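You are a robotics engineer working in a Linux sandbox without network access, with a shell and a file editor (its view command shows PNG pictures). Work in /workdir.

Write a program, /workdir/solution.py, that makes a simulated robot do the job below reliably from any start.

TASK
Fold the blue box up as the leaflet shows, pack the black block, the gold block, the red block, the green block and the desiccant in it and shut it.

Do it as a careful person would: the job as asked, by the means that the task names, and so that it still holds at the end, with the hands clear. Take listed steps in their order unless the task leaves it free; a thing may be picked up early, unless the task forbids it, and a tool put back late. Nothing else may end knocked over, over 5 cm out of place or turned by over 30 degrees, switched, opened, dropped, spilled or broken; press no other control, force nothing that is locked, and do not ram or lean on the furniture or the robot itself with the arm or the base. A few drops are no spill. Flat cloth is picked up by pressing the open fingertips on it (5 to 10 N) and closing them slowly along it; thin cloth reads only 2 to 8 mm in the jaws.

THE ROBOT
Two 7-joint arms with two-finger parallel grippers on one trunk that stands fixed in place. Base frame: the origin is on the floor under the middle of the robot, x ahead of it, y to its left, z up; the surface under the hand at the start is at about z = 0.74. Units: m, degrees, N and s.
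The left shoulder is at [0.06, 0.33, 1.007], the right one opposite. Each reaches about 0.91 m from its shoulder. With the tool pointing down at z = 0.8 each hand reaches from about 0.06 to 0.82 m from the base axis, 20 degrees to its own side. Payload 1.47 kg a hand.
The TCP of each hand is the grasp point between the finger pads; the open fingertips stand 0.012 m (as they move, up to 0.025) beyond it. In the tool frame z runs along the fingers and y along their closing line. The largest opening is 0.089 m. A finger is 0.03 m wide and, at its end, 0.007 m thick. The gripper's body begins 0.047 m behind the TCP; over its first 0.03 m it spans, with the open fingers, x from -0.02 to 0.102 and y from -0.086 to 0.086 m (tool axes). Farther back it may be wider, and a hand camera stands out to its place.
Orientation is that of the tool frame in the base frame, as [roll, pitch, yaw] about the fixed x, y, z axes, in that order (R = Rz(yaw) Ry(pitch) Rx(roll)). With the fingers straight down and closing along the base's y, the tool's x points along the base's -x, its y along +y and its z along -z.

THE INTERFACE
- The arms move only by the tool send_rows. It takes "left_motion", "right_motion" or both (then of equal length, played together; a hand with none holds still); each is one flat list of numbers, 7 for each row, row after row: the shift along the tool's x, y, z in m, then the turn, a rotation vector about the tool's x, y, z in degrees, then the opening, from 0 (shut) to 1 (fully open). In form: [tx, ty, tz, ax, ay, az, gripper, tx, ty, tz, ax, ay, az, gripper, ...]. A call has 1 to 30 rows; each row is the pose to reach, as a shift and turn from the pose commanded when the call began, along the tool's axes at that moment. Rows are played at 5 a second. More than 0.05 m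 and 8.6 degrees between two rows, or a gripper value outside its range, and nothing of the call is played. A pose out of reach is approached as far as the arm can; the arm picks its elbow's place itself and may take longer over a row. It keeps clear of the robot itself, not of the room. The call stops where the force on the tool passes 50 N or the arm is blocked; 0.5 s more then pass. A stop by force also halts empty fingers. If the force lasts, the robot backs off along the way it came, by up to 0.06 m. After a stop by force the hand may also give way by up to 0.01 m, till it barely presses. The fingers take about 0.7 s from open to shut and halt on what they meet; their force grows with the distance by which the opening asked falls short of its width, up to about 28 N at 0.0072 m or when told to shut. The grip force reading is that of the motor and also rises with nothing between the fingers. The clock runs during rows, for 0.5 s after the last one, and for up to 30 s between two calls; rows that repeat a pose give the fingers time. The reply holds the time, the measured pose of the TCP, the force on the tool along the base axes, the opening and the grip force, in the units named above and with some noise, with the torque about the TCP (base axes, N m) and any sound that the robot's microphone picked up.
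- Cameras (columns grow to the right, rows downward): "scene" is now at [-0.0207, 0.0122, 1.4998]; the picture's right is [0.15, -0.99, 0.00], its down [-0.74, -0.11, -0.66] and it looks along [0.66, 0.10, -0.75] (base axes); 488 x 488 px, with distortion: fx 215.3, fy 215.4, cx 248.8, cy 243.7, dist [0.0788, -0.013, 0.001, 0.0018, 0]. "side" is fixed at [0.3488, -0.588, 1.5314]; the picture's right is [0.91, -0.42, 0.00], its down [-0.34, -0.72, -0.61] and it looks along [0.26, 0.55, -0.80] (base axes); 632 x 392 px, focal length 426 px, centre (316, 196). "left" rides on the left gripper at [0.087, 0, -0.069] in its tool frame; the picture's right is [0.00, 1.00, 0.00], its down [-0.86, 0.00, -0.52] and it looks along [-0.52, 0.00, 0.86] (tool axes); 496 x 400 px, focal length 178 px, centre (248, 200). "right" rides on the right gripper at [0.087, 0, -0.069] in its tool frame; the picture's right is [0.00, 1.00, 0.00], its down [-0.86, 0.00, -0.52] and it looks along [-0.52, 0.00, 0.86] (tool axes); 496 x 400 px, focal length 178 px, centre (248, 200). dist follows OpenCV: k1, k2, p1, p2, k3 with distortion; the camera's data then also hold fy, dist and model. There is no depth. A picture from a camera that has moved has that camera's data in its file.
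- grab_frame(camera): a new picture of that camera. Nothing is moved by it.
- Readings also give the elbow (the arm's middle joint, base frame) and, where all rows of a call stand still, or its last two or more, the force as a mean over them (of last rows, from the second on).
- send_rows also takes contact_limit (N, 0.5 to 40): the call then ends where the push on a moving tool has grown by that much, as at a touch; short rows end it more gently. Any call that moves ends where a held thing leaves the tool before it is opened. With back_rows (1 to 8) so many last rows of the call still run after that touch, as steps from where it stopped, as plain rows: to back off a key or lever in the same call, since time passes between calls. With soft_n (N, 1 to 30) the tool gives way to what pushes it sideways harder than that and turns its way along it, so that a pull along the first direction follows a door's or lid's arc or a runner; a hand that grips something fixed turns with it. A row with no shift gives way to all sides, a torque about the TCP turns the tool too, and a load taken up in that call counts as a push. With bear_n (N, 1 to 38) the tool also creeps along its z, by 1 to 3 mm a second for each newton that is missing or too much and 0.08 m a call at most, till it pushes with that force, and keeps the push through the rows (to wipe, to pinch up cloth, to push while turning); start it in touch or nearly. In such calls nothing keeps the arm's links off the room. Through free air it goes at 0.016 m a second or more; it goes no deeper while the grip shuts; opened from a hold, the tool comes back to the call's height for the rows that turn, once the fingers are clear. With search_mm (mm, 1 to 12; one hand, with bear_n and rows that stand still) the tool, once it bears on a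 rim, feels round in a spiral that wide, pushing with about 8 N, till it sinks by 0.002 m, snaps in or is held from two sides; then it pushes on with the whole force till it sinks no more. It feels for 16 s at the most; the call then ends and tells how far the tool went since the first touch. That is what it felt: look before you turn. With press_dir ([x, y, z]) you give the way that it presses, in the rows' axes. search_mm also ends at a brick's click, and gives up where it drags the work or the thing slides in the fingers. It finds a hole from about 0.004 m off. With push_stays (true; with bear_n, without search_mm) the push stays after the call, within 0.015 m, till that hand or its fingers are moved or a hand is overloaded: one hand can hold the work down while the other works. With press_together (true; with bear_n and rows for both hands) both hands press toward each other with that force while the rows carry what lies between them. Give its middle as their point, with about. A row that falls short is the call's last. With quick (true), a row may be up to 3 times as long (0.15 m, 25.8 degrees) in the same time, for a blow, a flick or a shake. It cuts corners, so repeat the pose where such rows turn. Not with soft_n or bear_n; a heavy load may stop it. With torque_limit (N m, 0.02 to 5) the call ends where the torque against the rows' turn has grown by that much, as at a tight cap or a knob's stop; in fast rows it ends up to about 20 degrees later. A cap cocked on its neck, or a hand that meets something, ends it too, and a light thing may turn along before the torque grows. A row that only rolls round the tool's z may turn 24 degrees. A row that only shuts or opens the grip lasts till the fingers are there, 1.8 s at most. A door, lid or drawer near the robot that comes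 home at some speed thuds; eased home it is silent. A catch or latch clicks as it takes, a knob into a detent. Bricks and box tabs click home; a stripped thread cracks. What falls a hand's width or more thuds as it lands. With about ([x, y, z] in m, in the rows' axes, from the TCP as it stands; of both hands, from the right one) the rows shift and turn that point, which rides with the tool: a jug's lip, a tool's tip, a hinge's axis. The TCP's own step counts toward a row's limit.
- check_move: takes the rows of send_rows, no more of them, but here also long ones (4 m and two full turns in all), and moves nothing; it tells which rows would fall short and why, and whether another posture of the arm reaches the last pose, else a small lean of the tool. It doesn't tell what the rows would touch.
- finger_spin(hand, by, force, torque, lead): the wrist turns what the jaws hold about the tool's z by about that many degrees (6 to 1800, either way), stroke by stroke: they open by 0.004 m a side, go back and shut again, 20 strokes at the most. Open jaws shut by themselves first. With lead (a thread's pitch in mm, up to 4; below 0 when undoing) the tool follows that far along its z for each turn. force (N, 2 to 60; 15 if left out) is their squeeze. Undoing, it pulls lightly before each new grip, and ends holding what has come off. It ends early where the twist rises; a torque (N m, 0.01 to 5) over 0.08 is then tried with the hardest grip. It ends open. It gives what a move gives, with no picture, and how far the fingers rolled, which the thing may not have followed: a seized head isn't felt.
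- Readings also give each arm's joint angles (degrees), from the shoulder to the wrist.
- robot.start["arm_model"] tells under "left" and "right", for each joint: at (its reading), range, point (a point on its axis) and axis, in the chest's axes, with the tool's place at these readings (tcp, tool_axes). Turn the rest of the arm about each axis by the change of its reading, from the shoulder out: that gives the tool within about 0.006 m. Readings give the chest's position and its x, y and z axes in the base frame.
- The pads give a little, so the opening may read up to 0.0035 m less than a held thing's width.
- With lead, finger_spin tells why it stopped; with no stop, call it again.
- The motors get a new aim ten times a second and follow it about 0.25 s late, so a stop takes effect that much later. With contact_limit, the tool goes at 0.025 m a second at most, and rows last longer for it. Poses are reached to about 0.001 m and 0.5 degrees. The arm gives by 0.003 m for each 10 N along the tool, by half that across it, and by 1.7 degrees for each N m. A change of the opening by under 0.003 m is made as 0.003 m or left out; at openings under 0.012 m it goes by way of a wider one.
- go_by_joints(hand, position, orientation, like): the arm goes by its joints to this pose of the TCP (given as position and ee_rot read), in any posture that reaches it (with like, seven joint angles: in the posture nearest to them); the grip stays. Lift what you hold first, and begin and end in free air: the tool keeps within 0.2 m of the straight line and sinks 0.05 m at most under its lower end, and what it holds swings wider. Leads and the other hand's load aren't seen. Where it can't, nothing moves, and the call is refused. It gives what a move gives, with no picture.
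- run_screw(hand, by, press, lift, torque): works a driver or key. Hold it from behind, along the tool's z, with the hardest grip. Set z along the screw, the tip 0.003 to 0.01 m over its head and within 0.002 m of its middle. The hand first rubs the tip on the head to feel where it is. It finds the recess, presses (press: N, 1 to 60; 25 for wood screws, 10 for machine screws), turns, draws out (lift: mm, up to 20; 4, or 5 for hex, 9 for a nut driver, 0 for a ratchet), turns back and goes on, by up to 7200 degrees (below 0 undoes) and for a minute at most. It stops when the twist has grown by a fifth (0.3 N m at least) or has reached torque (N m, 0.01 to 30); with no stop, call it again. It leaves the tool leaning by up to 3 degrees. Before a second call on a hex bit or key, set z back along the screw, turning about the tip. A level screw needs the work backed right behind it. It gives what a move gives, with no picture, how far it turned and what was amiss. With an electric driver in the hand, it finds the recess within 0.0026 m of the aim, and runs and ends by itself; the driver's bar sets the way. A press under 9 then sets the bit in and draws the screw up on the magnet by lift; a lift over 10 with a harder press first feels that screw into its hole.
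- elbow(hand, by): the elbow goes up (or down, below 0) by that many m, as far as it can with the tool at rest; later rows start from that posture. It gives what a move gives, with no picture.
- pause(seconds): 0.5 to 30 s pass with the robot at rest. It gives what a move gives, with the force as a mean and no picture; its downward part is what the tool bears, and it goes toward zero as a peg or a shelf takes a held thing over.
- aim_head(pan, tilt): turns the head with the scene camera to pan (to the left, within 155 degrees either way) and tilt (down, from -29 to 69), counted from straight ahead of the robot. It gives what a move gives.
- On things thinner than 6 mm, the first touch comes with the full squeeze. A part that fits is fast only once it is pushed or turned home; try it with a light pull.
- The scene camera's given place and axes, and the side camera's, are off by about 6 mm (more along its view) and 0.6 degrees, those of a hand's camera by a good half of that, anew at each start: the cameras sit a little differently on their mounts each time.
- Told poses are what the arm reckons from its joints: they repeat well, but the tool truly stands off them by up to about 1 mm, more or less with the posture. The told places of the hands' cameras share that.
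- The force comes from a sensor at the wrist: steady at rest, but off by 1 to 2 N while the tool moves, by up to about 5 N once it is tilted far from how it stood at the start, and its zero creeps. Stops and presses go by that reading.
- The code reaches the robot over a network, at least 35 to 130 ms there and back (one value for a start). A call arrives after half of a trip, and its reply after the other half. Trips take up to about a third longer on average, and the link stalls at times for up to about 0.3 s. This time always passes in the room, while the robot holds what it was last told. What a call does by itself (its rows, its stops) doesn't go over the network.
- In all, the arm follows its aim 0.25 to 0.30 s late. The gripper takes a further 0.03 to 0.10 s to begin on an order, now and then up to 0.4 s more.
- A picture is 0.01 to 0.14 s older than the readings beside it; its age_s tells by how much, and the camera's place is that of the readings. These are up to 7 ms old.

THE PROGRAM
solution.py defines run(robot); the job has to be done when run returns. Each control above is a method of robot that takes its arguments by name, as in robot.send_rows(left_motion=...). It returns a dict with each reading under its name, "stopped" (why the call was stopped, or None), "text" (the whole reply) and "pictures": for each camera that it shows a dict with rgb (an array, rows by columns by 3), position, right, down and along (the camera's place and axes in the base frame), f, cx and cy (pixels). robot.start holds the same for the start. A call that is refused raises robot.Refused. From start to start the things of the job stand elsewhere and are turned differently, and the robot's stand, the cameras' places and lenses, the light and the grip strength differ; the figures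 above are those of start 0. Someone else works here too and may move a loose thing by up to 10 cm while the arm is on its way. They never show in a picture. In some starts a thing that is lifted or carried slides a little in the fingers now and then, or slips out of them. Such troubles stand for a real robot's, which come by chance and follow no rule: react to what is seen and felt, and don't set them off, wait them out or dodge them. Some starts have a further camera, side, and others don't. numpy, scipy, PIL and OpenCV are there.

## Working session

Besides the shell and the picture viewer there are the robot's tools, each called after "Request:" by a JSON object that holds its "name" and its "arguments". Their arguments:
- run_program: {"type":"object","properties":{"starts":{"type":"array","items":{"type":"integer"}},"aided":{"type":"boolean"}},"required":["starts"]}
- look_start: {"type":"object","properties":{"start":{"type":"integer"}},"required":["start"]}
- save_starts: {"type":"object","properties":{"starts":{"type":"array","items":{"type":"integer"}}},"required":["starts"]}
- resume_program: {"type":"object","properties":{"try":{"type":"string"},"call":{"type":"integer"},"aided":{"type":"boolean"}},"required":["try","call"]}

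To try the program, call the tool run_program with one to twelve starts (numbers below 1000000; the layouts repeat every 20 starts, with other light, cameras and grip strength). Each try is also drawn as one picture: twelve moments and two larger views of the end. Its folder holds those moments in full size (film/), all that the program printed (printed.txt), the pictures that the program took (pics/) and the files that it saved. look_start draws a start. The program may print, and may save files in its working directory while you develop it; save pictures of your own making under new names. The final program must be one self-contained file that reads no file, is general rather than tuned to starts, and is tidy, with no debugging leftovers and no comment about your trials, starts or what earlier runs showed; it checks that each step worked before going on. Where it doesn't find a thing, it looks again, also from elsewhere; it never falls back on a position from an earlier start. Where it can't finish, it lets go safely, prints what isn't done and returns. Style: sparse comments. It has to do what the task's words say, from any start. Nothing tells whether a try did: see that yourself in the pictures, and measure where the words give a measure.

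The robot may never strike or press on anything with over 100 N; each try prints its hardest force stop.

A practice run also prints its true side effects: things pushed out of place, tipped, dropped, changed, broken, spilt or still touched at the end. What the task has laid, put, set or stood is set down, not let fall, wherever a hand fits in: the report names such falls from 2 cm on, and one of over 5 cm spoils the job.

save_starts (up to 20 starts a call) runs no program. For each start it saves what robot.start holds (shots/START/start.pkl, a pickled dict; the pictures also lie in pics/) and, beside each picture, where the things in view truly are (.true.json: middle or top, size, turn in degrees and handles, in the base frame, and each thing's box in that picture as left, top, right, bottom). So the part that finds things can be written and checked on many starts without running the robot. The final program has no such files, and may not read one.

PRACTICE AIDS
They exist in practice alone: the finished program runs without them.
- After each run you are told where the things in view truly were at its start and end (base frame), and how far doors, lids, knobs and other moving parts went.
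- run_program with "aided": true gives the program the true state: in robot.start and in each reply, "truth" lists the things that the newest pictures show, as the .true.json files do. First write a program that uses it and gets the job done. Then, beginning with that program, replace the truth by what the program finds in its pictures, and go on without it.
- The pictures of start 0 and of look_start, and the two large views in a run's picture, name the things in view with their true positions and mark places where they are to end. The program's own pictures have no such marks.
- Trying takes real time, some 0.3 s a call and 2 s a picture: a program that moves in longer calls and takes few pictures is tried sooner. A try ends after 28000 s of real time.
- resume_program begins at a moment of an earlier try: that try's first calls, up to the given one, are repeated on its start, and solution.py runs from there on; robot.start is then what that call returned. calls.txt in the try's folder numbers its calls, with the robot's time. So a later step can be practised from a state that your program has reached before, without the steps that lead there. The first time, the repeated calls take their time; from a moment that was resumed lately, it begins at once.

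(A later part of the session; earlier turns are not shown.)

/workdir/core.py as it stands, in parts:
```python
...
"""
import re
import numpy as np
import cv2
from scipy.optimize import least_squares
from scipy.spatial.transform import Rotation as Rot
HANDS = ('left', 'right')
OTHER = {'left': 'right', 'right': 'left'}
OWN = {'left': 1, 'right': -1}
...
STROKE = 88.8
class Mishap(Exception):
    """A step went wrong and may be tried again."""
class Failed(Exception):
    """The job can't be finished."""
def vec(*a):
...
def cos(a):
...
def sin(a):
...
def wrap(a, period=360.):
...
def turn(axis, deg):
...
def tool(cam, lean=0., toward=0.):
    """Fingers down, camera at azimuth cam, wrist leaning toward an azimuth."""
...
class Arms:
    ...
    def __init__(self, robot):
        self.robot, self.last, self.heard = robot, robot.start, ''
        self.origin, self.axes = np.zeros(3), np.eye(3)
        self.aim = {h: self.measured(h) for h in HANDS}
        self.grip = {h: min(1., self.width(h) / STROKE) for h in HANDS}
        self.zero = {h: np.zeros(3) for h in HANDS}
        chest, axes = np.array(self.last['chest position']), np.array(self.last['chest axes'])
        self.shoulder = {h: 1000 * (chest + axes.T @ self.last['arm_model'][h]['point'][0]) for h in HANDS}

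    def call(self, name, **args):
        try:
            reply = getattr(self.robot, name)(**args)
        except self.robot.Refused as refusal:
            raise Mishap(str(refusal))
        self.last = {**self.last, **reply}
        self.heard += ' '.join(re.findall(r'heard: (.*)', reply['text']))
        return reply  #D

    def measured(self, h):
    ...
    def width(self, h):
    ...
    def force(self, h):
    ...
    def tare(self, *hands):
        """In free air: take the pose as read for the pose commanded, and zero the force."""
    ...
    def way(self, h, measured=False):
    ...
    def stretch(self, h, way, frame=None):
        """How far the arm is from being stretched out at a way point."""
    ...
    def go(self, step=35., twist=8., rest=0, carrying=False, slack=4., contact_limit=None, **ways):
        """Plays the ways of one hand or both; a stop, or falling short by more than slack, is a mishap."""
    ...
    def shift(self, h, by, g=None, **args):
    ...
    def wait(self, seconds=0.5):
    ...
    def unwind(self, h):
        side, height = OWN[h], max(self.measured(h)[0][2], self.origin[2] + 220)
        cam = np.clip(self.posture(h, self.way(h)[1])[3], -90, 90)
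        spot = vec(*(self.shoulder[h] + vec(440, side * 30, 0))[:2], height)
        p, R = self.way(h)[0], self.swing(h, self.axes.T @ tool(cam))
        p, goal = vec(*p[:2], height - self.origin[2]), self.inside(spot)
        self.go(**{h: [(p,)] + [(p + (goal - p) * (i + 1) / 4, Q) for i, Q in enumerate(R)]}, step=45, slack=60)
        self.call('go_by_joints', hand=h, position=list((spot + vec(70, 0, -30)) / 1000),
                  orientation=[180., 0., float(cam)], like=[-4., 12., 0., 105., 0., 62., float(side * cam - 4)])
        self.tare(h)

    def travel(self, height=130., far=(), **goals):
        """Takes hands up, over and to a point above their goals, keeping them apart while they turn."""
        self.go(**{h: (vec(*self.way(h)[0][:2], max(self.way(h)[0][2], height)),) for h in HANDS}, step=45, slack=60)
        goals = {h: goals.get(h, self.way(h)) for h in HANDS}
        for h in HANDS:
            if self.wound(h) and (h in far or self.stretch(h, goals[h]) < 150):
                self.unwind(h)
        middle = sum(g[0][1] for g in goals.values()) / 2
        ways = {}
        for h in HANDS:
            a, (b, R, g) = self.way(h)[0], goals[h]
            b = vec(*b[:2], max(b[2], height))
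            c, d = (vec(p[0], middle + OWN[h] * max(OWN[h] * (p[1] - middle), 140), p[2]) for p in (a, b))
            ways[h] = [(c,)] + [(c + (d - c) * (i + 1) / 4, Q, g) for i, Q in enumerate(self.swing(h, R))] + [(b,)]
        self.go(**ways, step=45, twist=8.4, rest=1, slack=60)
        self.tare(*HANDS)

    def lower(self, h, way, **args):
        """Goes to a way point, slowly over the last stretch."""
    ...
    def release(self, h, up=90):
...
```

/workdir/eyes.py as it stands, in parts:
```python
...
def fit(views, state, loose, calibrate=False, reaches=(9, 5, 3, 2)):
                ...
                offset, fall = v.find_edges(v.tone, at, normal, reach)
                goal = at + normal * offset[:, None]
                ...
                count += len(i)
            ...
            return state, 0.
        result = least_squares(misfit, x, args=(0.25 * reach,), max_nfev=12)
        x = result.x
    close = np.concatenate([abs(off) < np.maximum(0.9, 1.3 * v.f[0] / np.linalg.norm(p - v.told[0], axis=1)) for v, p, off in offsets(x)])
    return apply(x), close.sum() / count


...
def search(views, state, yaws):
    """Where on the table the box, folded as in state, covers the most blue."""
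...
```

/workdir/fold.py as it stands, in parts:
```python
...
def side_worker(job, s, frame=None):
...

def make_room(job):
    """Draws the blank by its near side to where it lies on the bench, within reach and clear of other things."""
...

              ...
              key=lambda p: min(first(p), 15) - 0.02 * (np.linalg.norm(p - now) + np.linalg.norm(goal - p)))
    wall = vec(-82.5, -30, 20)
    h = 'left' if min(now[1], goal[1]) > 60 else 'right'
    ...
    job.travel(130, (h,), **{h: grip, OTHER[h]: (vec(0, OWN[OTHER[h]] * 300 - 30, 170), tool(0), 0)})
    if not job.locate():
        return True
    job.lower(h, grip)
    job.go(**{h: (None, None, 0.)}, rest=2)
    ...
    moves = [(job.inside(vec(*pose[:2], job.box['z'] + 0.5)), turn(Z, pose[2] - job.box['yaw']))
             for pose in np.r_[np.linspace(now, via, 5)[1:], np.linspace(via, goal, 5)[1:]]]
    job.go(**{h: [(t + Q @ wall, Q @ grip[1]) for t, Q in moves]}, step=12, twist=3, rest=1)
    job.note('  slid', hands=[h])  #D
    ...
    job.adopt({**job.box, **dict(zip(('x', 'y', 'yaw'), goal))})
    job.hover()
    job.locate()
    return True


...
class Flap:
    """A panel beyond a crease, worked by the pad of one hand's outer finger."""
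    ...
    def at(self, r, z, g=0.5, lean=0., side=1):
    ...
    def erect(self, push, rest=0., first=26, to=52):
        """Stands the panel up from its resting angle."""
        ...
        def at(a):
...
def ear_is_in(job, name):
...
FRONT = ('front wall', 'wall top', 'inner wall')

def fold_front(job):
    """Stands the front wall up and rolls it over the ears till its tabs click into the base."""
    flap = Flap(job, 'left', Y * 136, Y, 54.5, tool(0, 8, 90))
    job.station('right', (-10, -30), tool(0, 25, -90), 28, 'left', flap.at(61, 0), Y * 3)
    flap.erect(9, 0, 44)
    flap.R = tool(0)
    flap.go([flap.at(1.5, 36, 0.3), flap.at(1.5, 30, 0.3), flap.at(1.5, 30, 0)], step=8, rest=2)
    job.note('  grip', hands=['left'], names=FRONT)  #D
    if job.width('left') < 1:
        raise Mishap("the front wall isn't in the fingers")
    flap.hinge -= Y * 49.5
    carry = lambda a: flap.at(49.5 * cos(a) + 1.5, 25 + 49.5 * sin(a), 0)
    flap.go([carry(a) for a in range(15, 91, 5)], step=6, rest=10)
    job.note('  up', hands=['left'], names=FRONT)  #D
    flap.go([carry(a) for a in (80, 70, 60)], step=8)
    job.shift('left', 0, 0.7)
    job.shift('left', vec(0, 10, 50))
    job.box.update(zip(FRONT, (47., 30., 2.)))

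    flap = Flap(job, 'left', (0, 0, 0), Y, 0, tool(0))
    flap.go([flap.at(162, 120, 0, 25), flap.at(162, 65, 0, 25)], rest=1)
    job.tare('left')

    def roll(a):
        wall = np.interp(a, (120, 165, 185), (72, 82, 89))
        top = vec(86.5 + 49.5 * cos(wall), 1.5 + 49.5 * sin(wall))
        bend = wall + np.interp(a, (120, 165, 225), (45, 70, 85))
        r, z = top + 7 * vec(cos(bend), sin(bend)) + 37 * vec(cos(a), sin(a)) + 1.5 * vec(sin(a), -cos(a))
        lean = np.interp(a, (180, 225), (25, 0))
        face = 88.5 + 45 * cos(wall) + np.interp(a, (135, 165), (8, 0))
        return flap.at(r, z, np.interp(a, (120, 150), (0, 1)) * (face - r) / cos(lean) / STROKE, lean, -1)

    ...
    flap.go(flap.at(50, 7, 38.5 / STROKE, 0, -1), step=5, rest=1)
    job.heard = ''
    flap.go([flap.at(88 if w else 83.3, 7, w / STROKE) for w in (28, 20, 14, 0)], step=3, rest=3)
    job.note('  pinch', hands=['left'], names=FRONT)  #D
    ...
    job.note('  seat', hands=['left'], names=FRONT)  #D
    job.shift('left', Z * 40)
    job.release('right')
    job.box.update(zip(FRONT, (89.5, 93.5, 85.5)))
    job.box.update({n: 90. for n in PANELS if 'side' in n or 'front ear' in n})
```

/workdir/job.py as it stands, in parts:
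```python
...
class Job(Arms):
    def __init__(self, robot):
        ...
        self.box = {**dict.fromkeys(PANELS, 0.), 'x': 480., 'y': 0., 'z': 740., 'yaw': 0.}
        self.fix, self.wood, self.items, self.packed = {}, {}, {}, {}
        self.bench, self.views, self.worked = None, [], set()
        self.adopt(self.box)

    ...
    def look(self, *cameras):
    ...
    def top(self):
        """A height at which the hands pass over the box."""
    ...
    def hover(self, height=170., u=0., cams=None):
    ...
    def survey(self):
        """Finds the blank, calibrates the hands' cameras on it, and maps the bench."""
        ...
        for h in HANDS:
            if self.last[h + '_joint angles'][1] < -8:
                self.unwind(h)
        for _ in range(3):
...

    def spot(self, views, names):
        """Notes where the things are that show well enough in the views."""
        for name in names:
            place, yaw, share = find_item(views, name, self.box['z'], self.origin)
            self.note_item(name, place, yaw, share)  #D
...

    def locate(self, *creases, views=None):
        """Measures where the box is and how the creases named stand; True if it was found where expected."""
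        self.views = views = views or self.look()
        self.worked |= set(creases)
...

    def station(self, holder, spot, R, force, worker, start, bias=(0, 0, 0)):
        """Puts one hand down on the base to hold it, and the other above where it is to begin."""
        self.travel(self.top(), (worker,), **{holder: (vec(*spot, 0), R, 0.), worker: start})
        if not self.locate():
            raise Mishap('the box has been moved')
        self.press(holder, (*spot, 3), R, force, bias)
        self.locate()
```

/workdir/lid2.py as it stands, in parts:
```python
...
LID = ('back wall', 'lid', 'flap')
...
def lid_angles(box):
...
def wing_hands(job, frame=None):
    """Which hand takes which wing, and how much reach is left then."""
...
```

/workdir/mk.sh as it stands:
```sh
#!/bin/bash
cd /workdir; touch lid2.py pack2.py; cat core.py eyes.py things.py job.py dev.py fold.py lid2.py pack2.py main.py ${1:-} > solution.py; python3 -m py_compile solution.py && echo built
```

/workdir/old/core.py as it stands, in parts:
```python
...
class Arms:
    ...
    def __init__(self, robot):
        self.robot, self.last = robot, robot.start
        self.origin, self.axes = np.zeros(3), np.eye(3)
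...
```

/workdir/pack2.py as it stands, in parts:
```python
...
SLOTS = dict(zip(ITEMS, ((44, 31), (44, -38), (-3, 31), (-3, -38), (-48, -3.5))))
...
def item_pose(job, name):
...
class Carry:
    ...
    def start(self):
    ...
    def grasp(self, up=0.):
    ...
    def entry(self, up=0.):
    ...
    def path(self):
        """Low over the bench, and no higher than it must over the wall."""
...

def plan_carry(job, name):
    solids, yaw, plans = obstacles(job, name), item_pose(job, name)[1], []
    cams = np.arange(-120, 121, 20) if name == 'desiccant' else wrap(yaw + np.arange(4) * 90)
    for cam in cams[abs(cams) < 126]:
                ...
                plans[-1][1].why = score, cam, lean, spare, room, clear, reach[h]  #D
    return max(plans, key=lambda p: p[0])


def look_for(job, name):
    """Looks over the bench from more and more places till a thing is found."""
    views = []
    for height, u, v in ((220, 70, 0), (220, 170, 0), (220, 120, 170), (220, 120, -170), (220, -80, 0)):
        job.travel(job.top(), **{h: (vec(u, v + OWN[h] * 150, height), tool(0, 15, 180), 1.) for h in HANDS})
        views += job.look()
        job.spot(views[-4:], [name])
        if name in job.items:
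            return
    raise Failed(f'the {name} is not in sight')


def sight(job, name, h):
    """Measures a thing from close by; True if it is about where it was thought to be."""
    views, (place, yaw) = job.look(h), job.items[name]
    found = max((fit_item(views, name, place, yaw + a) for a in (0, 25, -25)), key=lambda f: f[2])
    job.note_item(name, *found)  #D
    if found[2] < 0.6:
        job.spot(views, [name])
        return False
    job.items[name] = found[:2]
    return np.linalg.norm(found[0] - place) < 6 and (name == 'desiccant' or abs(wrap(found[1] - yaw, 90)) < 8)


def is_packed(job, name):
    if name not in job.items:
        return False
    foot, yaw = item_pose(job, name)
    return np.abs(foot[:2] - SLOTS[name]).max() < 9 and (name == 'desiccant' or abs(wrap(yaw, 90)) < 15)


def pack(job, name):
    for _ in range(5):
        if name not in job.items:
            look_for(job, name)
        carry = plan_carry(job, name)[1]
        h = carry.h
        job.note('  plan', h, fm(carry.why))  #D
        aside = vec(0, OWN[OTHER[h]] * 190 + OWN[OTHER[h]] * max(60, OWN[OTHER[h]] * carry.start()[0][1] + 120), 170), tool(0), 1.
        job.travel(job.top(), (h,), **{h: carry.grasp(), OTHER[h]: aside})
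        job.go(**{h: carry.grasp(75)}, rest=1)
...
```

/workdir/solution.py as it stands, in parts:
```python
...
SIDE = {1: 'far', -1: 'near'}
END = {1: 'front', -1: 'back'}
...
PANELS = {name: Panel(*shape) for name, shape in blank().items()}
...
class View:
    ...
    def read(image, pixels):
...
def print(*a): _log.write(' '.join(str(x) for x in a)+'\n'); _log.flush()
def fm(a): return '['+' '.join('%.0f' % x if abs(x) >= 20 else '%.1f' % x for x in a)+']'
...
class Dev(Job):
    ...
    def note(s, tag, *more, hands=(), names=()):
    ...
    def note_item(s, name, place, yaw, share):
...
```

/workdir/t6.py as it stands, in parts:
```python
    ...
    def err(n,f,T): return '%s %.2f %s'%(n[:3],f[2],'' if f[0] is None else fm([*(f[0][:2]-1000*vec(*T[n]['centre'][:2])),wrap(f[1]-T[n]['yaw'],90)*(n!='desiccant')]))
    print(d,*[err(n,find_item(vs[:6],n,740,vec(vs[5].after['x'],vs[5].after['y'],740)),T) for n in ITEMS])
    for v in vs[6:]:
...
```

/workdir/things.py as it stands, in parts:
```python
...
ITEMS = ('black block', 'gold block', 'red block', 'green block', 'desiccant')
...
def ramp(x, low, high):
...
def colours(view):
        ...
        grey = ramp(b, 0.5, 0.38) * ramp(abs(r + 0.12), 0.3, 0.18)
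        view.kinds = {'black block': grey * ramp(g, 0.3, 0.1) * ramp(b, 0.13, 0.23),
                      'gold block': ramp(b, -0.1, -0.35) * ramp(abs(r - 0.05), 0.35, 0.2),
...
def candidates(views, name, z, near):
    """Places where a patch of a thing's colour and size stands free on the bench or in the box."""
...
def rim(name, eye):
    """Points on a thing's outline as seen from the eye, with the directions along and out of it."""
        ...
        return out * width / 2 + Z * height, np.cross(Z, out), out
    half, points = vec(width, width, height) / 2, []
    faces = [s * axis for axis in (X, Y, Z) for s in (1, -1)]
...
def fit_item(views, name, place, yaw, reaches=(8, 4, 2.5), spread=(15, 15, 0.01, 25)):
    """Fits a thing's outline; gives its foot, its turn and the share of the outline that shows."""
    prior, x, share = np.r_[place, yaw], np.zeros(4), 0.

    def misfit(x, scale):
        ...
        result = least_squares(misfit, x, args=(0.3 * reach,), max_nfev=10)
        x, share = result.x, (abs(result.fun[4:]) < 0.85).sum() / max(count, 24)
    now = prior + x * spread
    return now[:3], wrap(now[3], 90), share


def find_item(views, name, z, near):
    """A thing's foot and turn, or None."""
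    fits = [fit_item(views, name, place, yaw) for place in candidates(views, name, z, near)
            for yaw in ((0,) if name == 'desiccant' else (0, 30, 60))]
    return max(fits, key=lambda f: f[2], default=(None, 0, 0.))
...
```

View /workdir/v/a.png

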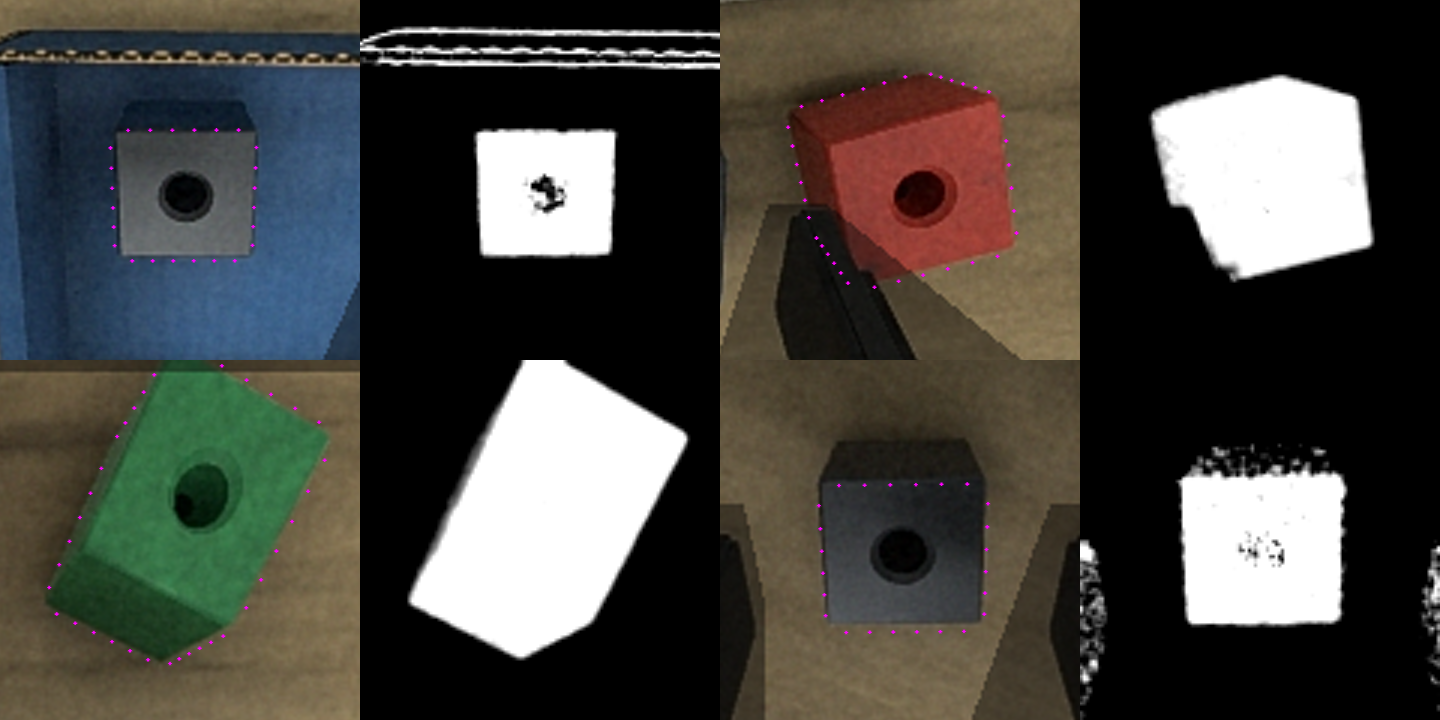

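```bash
cd /workdir && python3 - <<'E'
s=open('things.py').read()
s=s.replace("ramp(b, 0.13, 0.23),","ramp(b, 0.16, 0.25),")
s=s.replace("half, points = vec(width, width, height) / 2, []","half, points = vec(width - 1.4, width - 1.4, height - 0.6) / 2, []")
s=s.replace("    prior, x, share = np.r_[place, yaw], np.zeros(4), 0.\n","    prior, x = np.r_[place, yaw], np.zeros(4)\n    near = min(np.linalg.norm(v.told[0] - place) / v.f[0] for v in views)\n")
s=s.replace('''        x, share = result.x, (abs(result.fun[4:]) < 0.85).sum() / max(count, 24)
    now = prior + x * spread
    return now[:3], wrap(now[3], 90), share''','''        x = result.x
    now = prior + x * spread
    return now[:3], wrap(now[3], 90), (abs(misfit(x, 99)[4:]) < max(1.2, 1.7 / near)).sum() / max(count, 24)''')
s=s.replace('''    fits = [fit_item(views, name, place, yaw) for place in candidates(views, name, z, near)
''','''    fits = [fit_item(views, name, place, yaw) for z in levels for place in candidates(views, name, z, near)
''').replace('''def find_item(views, name, z, near):
    """A thing's foot and turn, or None."""''','''def find_item(views, name, levels, near):
    """A thing's foot, on one of the levels, its turn and the share of its outline that shows."""''')
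open('things.py','w').write(s)

s=open('core.py').read()
s=s.replace("for i, Q in enumerate(R)]}, step=45, slack=60)","for i, Q in enumerate(R)]}, step=45, slack=300)")
s=s.replace("self.robot, self.last, self.heard = robot, robot.start, ''","self.robot, self.last = robot, robot.start")
s=s.replace("        self.heard += ' '.join(re.findall(r'heard: (.*)', reply['text']))\n","")
open('core.py','w').write(s)

s=open('job.py').read()
s=s.replace('''            if self.last[h + '_joint angles'][1] < -8:
                self.unwind(h)''','''            self.unwind(h)''')
s=s.replace('''    def spot(self, views, names):
        """Notes where the things are that show well enough in the views."""
        for name in names:
            place, yaw, share = find_item(views, name, self.box['z'], self.origin)''','''    def spot(self, views, names, levels=(0,)):
        """Notes where the things are that show well enough in the views."""
        for name in names:
            place, yaw, share = find_item(views, name, self.box['z'] + vec(*levels), self.origin)''')
s=s.replace("self.fix, self.wood, self.items, self.packed = {}, {}, {}, {}\n        self.bench, self.views, self.worked = None, [], set()","self.fix, self.wood, self.items = {}, {}, {}\n        self.bench, self.worked = None, set()")
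s=s.replace('''    def locate(self, *creases, views=None):''','''    def locate(self, *creases):''').replace("self.views = views = views or self.look()","views = self.look()")
s=s.replace('''    def station(self''','''    def review(self, *creases):
        """Looks at the box from above, and from other places if that doesn't show it."""
        for place in ((170, 0), (260, 30, 0), (300, 60, 70), (340, -60, 0)):
            try:
                self.hover(*place)
                return self.locate(*creases)
            except Mishap:
                creases = tuple(n for n in PANELS if n in self.worked and (n in creases or place[0] > 280))
        raise Failed('the box is not in sight')

    def station(self''')
open('job.py','w').write(s)

s=open('fold.py').read()
s=s.replace("    job.hover()\n    job.locate()\n    return True","    job.review()\n    return True")
a=s.index("def fold_front(job):")
b=s.index("    flap = Flap(job, 'left', (0, 0, 0), Y, 0, tool(0))")
s=s[:a]+'''def fold_front(job):
    """Stands the front wall up and rolls it over the ears till its tabs click into the base."""
    job.station('right', (-10, -30), tool(0, 25, -90), 28, 'left', (vec(0, 175, 0), tool(0, 8, 90), 0.5), Y * 3)
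    if job.box['front wall'] < 25:
        raise_front(job)
    roll_front(job)
    job.release('right')
    job.box.update(zip(FRONT, (89.5, 93.5, 85.5)))
    job.box.update({n: 90. for n in PANELS if 'side' in n or 'front ear' in n})


def raise_front(job):
    flap = Flap(job, 'left', Y * 136, Y, 54.5, tool(0, 8, 90))
    flap.erect(9, sum(job.box[n] for n in FRONT), 44)
    flap.R = tool(0)
    flap.go([flap.at(1.5, 36, 0.3), flap.at(1.5, 30, 0.3), flap.at(1.5, 30, 0)], step=8, rest=2)
    job.note('  grip', hands=['left'], names=FRONT)  #D
    if job.width('left') < 1:
        raise Mishap("the front wall isn't in the fingers")
    flap.hinge -= Y * 49.5
    carry = lambda a: flap.at(49.5 * cos(a) + 1.5, 24 + 49.5 * sin(a), 0)
    flap.go([carry(a) for a in range(15, 91, 5)], step=6, rest=10)
    job.note('  up', hands=['left'], names=FRONT)  #D
    flap.go([carry(a) for a in (80, 70, 60)], step=8)
    job.shift('left', 0, 0.7)
    job.shift('left', vec(0, 10, 50))
    job.box.update(zip(FRONT, (47., 30., 2.)))


def roll_front(job):
'''+s[b:]
s=s.replace("    job.heard = ''\n","")
s=s.replace('''    job.shift('left', Z * 40)
    job.release('right')
    job.box.update(zip(FRONT, (89.5, 93.5, 85.5)))
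    job.box.update({n: 90. for n in PANELS if 'side' in n or 'front ear' in n})
''','''    job.shift('left', Z * 40)
''')
open('fold.py','w').write(s)

s=open('pack2.py').read()
a=s.index("def look_for(job, name):")
s=s[:a]+'''def look_for(job, name):
    """Looks over the bench from more and more places till a thing is found."""
    views = []
    for u, v in ((40, 20), (140, 0), (120, 200), (120, -200), (-80, 0)):
        job.travel(job.top(), **{h: (vec(u, v + OWN[h] * 140, 190), tool(0, 15, 180), 1.) for h in HANDS})
        views += job.look()
        job.spot(views[-2:], [name], (0, 39))
        if name in job.items:
            return
    raise Failed(f'the {name} is not in sight')


def sight(job, name, views):
    """Measures a thing from close by; True if it is about where it was thought to be."""
    place, yaw = job.items[name]
    found = max((fit_item(views, name, place, yaw + a) for a in (0, 25, -25)), key=lambda f: f[2])
    job.note_item(name, *found)  #D
    if found[2] < 0.6:
        job.spot(views, [name], (0, 39))
        return False
    job.items[name] = found[:2]
    return np.linalg.norm(found[0] - place) < 6 and (name == 'desiccant' or abs(wrap(found[1] - yaw, 90)) < 8)


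def is_packed(job, name):
    if name not in job.items:
        return False
    foot, yaw = item_pose(job, name)
    return np.abs(foot - (*SLOTS[name], 0)).max() < 9 and (name == 'desiccant' or abs(wrap(yaw, 90)) < 15)


def take(job, name):
    """Finds a thing afresh and grips it."""
    for _ in range(6):
        if name not in job.items:
            look_for(job, name)
        carry = plan_carry(job, name)
        h, side = carry.h, -OWN[carry.h]
        job.note('  plan', h, fm(carry.why))  #D
        aside = vec(0, side * max(250, side * carry.start()[0][1] + 310), 170), tool(0), 1.
        job.travel(job.top(), (h,), **{h: carry.grasp(), OTHER[h]: aside})
        for up in (75, 30):
            job.go(**{h: carry.grasp(up)}, rest=1)
            if not sight(job, name, job.look(h)):
                break
        else:
            break
    else:
        raise Mishap(f"the {name} doesn't show clearly")
    job.go(**{h: carry.grasp(28)}, rest=1)
    job.tare(h)
    job.go(**{h: carry.grasp()}, step=5, contact_limit=8)
    job.go(**{h: (None, None, 0.)}, rest=2)
    job.note('  grip', hands=[h])  #D
    if not carry.holds():
        raise Mishap(f"the {name} isn't in the fingers")
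    return carry


def pack(job, name):
    carry = take(job, name)
    h, (foot, cam), path = carry.h, carry.start(), carry.path()
    slot = vec(*SLOTS[name], 3)
    try:
        job.go(**{h: path}, step=20, carrying=True, rest=2)
        job.note('  carried', hands=[h])  #D
        job.tare(h)
        job.go(**{h: carry.entry(7)}, step=5, carrying=True, contact_limit=10)
        job.go(**{h: carry.at(slot, 0, 4)}, step=4, carrying=True)
        carry.set_down(slot, 0)
        job.items[name] = job.origin + job.axes @ slot, job.box['yaw']
    except Mishap:
        job.wait()
        if not carry.holds():
            job.items.pop(name)
            raise
        job.go(**{h: [(vec(*job.way(h)[0][:2], path[-1][0][2]),)] + path[-2::-1]}, step=20, carrying=True, rest=2)
        job.tare(h)
        job.lower(h, carry.at(foot, cam, 5), carrying=True)
        carry.set_down(foot, cam)
        raise
    job.go(**{h: (job.way(h)[0] + vec(0, 0, 15), None, 1.)}, rest=1)
    views = job.look(h)
    for other in ITEMS:
        if is_packed(job, other):
            sight(job, other, views)
'''
s=s.replace("    return max(plans, key=lambda p: p[0])\n","    return max(plans, key=lambda p: p[0])[1]\n")
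s=s.replace('''

def plan_carry(job, name):''','''
    def holds(self):
        return abs(self.job.width(self.h) + 1 - self.width) < 9

    def set_down(self, foot, cam):
        """Lowers the thing till what is under it bears it, and lets go."""
        job, h = self.job, self.h
        for up in (1, -1, -3, -5, -8, -11):
            job.go(**{h: self.at(foot, cam, up)}, step=4, rest=1, carrying=True)
            if job.force(h)[2] > 3:
                break
        job.note('  down', up, hands=[h])  #D
        job.go(**{h: (None, None, (job.width(h) + 10) / STROKE)}, rest=2)
        job.shift(h, Z * 65)


def plan_carry(job, name):''')
open('pack2.py','w').write(s)
E
cat > main.py <<'E'


# ---------------------------------------------------------------- the job

def back_off(job):
    """Lets go and draws both hands back along their fingers."""
    for h in HANDS:
        job.aim[h] = job.measured(h)
    held = [h for h in HANDS if job.width(h) > max(1, job.grip[h] * STROKE + 1)]
    for ways in ({h: (None, None, min(1., job.width(h) / STROKE + 0.15)) for h in held},
                 {h: (job.way(h)[0] - job.way(h)[1][:, 2] * 60,) for h in HANDS}):
        with suppress(Mishap):
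            job.go(**ways, step=15, rest=1, slack=100) if ways else None


def until(job, what, creases, done, step, *args, tries=4):
    """Repeats a step till a look at the box shows that it has worked."""
    for _ in range(tries):
        job.note('STEP', what)  #D
        try:
            step(job, *args)
        except Mishap as mishap:
            print(f'{what}: {mishap}')
            back_off(job)
        job.review(*creases)
        if done():
            return
    raise Failed(what)


def fold_tray(job):
    for s in (-1, 1):
        if s > 0:
            until(job, 'making room', [], lambda: better_place(job) is None, make_room)
        name = SIDE[s] + ' side'
        until(job, 'folding the ' + name, [name, SIDE[s] + ' front ear', SIDE[s] + ' back ear'], lambda: job.box[name] > 80, fold_side, s)
    for end in (1, -1):
        ears = [f'{SIDE[s]} {END[end]} ear' for s in SIDE]
        until(job, f'folding the {END[end]} ears', ears, lambda: all(ear_is_in(job, n) for n in ears), fold_ears, end)
    until(job, 'rolling the front wall', FRONT, lambda: job.box['front wall'] > 83, fold_front)


def fold_lid(job):
    until(job, 'raising the back wall', LID, lambda: lid_angles(job.box)[1] > 30, raise_back)
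    for s in (1, -1):
        name = SIDE[s] + ' wing'
        until(job, 'bending the ' + name, ['back wall', 'lid', name], lambda: job.box[name] > 28, bend_wing, s)
    until(job, 'bending the flap', LID, lambda: job.box['flap'] > 75, bend_flap)


def fill(job):
    for name in ITEMS * 2:
        if not is_packed(job, name):
            until(job, 'packing the ' + name, [], lambda: is_packed(job, name), pack, name, tries=6)


def shut(job):
    until(job, 'turning the lid over', LID[:2], lambda: lid_angles(job.box)[1] > 140, carry_lid)
    until(job, 'shutting the lid', LID[:2], lambda: lid_angles(job.box)[1] > 176, tuck_lid)


def run(robot):
    job = Job(robot)
    job = Dev(robot)  #D
    try:
        job.survey()
        fold_tray(job)
        fold_lid(job)
        fill(job)
        shut(job)
        print('The box is folded, packed and shut.')
    except (Failed, Mishap) as failure:
        back_off(job)
        print('Not done:', failure)
E
python3 - <<'E'
s=open('/workdir/core.py').read()
s=s.replace("import re\n","import re\nfrom contextlib import suppress\n\n")
open('/workdir/core.py','w').write(s)
s=open('/workdir/fold.py').read()
a=s.index("def make_room(job):"); b=s.index("    wall = vec(-82.5, -30, 20)")
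s=s[:a]+'''BORDER = np.vstack([p.rim[p.cut][::2] for n, p in PANELS.items() if 'near' not in n or 'wing' in n])
FINGERS = np.array([(u, v, 0) for u, v in ((162, -20), (162, 20), (152, 115), (152, -110), (145, -225),
                                           (-20, 222), (20, 222), (-20, -385), (20, -385))])


def room(job, pose, points):
    """The least free distance round points of the box if it lay at a pose (x, y, yaw)."""
    points = points @ turn(Z, pose[2]).T + vec(*pose[:2], 0)
    clear = [np.linalg.norm((points - place)[:, :2], axis=1) - 28 for place, _ in job.items.values()]
    return np.min([job.bench.room(points)] + clear)


def better_place(job):
    """A pose in which the blank lies on the bench, within reach and clear of other things; None if it does now."""
    now = vec(job.box['x'], job.box['y'], job.box['yaw'])

    def cost(pose):
        frame = vec(*pose[:2], job.box['z']), turn(Z, pose[2])
        reach = [side_worker(job, 1, frame)[1], wing_hands(job, frame)[1]]
        reach += [job.stretch(h, (vec(135, OWN[h] * 120, 12), tool(0), 0), frame) for h in HANDS]
        reach += [job.stretch(h, (vec(-20, -OWN[h] * 20, 5), tool(0), 0), frame) for h in HANDS]
        over = job.bench.edge + 14 - (BORDER @ frame[1].T)[:, 0].min() - pose[0]
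        return (max(12 - room(job, pose, BORDER), 0) + max(8 - room(job, pose, FINGERS), 0) + 0.3 * max(over, 0)
                + 0.5 * max(35 - min(reach), 0) + 0.25 * abs(pose[2]) + 0.02 * np.hypot(*(pose - now)[:2]))

    goal = min((vec(job.bench.edge + x, now[1] + y, yaw) for x in range(110, 211, 10) for y in range(-100, 101, 10) for yaw in (-5, 0, 5)), key=cost)
    job.note('room', fm(now), '%.1f' % cost(now), fm(goal), '%.1f' % cost(goal), 'edge', job.bench.edge)  #D
    return goal if cost(goal) < cost(now) - 4 else None


def make_room(job):
    """Draws the blank to a better place by its near side."""
    now, goal = vec(job.box['x'], job.box['y'], job.box['yaw']), better_place(job)
    if goal is None:
        return
    track = lambda via: np.r_[np.linspace(now, via, 5)[1:], np.linspace(via, goal, 5)[1:]]
    via = max((now + (goal - now) * (a, b, c) - X * back for a in (0, 1) for b in (0, 1) for c in (0, 1) for back in (0, 20)),
              key=lambda p: min([15] + [room(job, q, BORDER) for q in track(p)]) - 0.02 * (np.linalg.norm(p - now) + np.linalg.norm(goal - p)))
'''+s[b:]
s=s.replace('''    if not job.locate():
        return True
    job.lower(h, grip)''','''    job.confirm()
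    job.lower(h, grip)''')
s=s.replace('''
             for pose in np.r_[np.linspace(now, via, 5)[1:], np.linspace(via, goal, 5)[1:]]]''',''' for pose in track(via)]''')
s=s.replace("    job.review()\n    return True\n","")
open('/workdir/fold.py','w').write(s)
import re
s=open('/workdir/job.py').read()
s=s.replace('''        if not self.locate():
            raise Mishap('the box has been moved')
''','''        self.confirm()
''')
s=s.replace('''    def review(self''','''    def confirm(self):
        if not self.locate():
            raise Mishap('the box has been moved')

    def review(self''')
open('/workdir/job.py','w').write(s)
s=open('/workdir/lid2.py').read()
s=s.replace('''    if not job.locate():
        raise Mishap('the box has been moved')
''','''    job.confirm()
''')
open('/workdir/lid2.py','w').write(s)
E
sed -i 's/find_item(vs\[:6\],n,740,/find_item(vs[:6],n,[740],/' t6.py; python3 t6.py 057_start6 057_start0; ./mk.sh; python3 -m pyflakes solution.py 2>&1 | head
```

```text
057_start6 bla 0.67 [-0.5 -1.4 -2.2] gol 0.93 [1.4 0.0 0.4] red 1.00 [-0.0 0.5 0.1] gre 0.97 [0.4 0.1 -0.7] des 0.93 [0.1 -0.2 -0.0]
   584.4 bla 1.00 [2.0 0.9 -0.4]
   585.8 bla 1.00 [1.7 1.3 -0.1]
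   590.6 bla 1.00 [2.1 1.3 -0.5]
   591.9 bla 1.00 [2.3 1.4 -0.6]
   601.5 bla 1.00 [1.9 1.2 -0.3]
   602.8 bla 0.92 [1.8 1.4 -0.3]
   609.1 bla 1.00 [2.2 1.1 -0.0]
   614.3 bla 1.00 [2.0 1.2 0.3]
   616.4 bla 1.00 [2.1 1.2 0.0]
   642.0 bla 1.00 [2.0 0.8 -0.3] red 1.00 [0.5 0.7 0.6] gre 0.82 [0.7 0.0 -1.3]
057_start0 bla 0.77 [-2.3 -1.8 -2.0] gol 0.98 [-1.0 -1.6 1.4] red 0.97 [-0.4 -0.4 0.1] gre 0.99 [0.6 0.6 0.1] des 0.98 [0.3 -0.3 0.0]
   573.5 bla 1.00 [1.6 -1.2 0.1] red 1.00 [0.2 -0.1 -0.1]
   574.8 bla 1.00 [1.6 -1.3 0.0] red 1.00 [0.4 0.0 -0.6]
   597.9 bla 1.00 [0.5 -0.7 0.2] red 0.67 [-0.6 -0.5 0.2] gre 0.62 [0.1 -0.2 0.2]
built
python3.13: No module named pyflakes
```

```bash
cd /workdir && cat > sm.py <<'E'
import sys,glob,re
pat=sys.argv[2] if len(sys.argv)>2 else None
for d in sorted(glob.glob('runs/%s*'%sys.argv[1])):
    L=open(d+'/log.txt').read().split('\n'); print('==',d)
    steps=[l for l in L if 'STEP' in l]; seen=set()
    for l in L:
        m=re.search(r'STEP (.*) call',l)
        if m:
            if m.group(1) in seen: print('  AGAIN',l)
            seen.add(m.group(1)); continue
        if pat and re.search(pat,l): print(l[:190]); continue
        if '!!' in l and not re.search('held thing left|click',l): print(l[:210])
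        elif l and not re.match(r' *\d|  ',l) or 'REFUSED' in l: print(l[:190])
        elif ' box ' in l:
            m=re.search(r'\] (\d\.\d\d) (?:\[(\S+) (\S+) (\S+)\])?',l)
            if float(m.group(1))<0.62 or m.group(2) and max(abs(float(m.group(2))),abs(float(m.group(3))))>3: print(l[:150])
    print('  last:',steps[-1] if steps else '')
    p=open(d+'/printed.txt').read().strip()
    if p: print(p[-600:])
E
```

```text
(no output)
```

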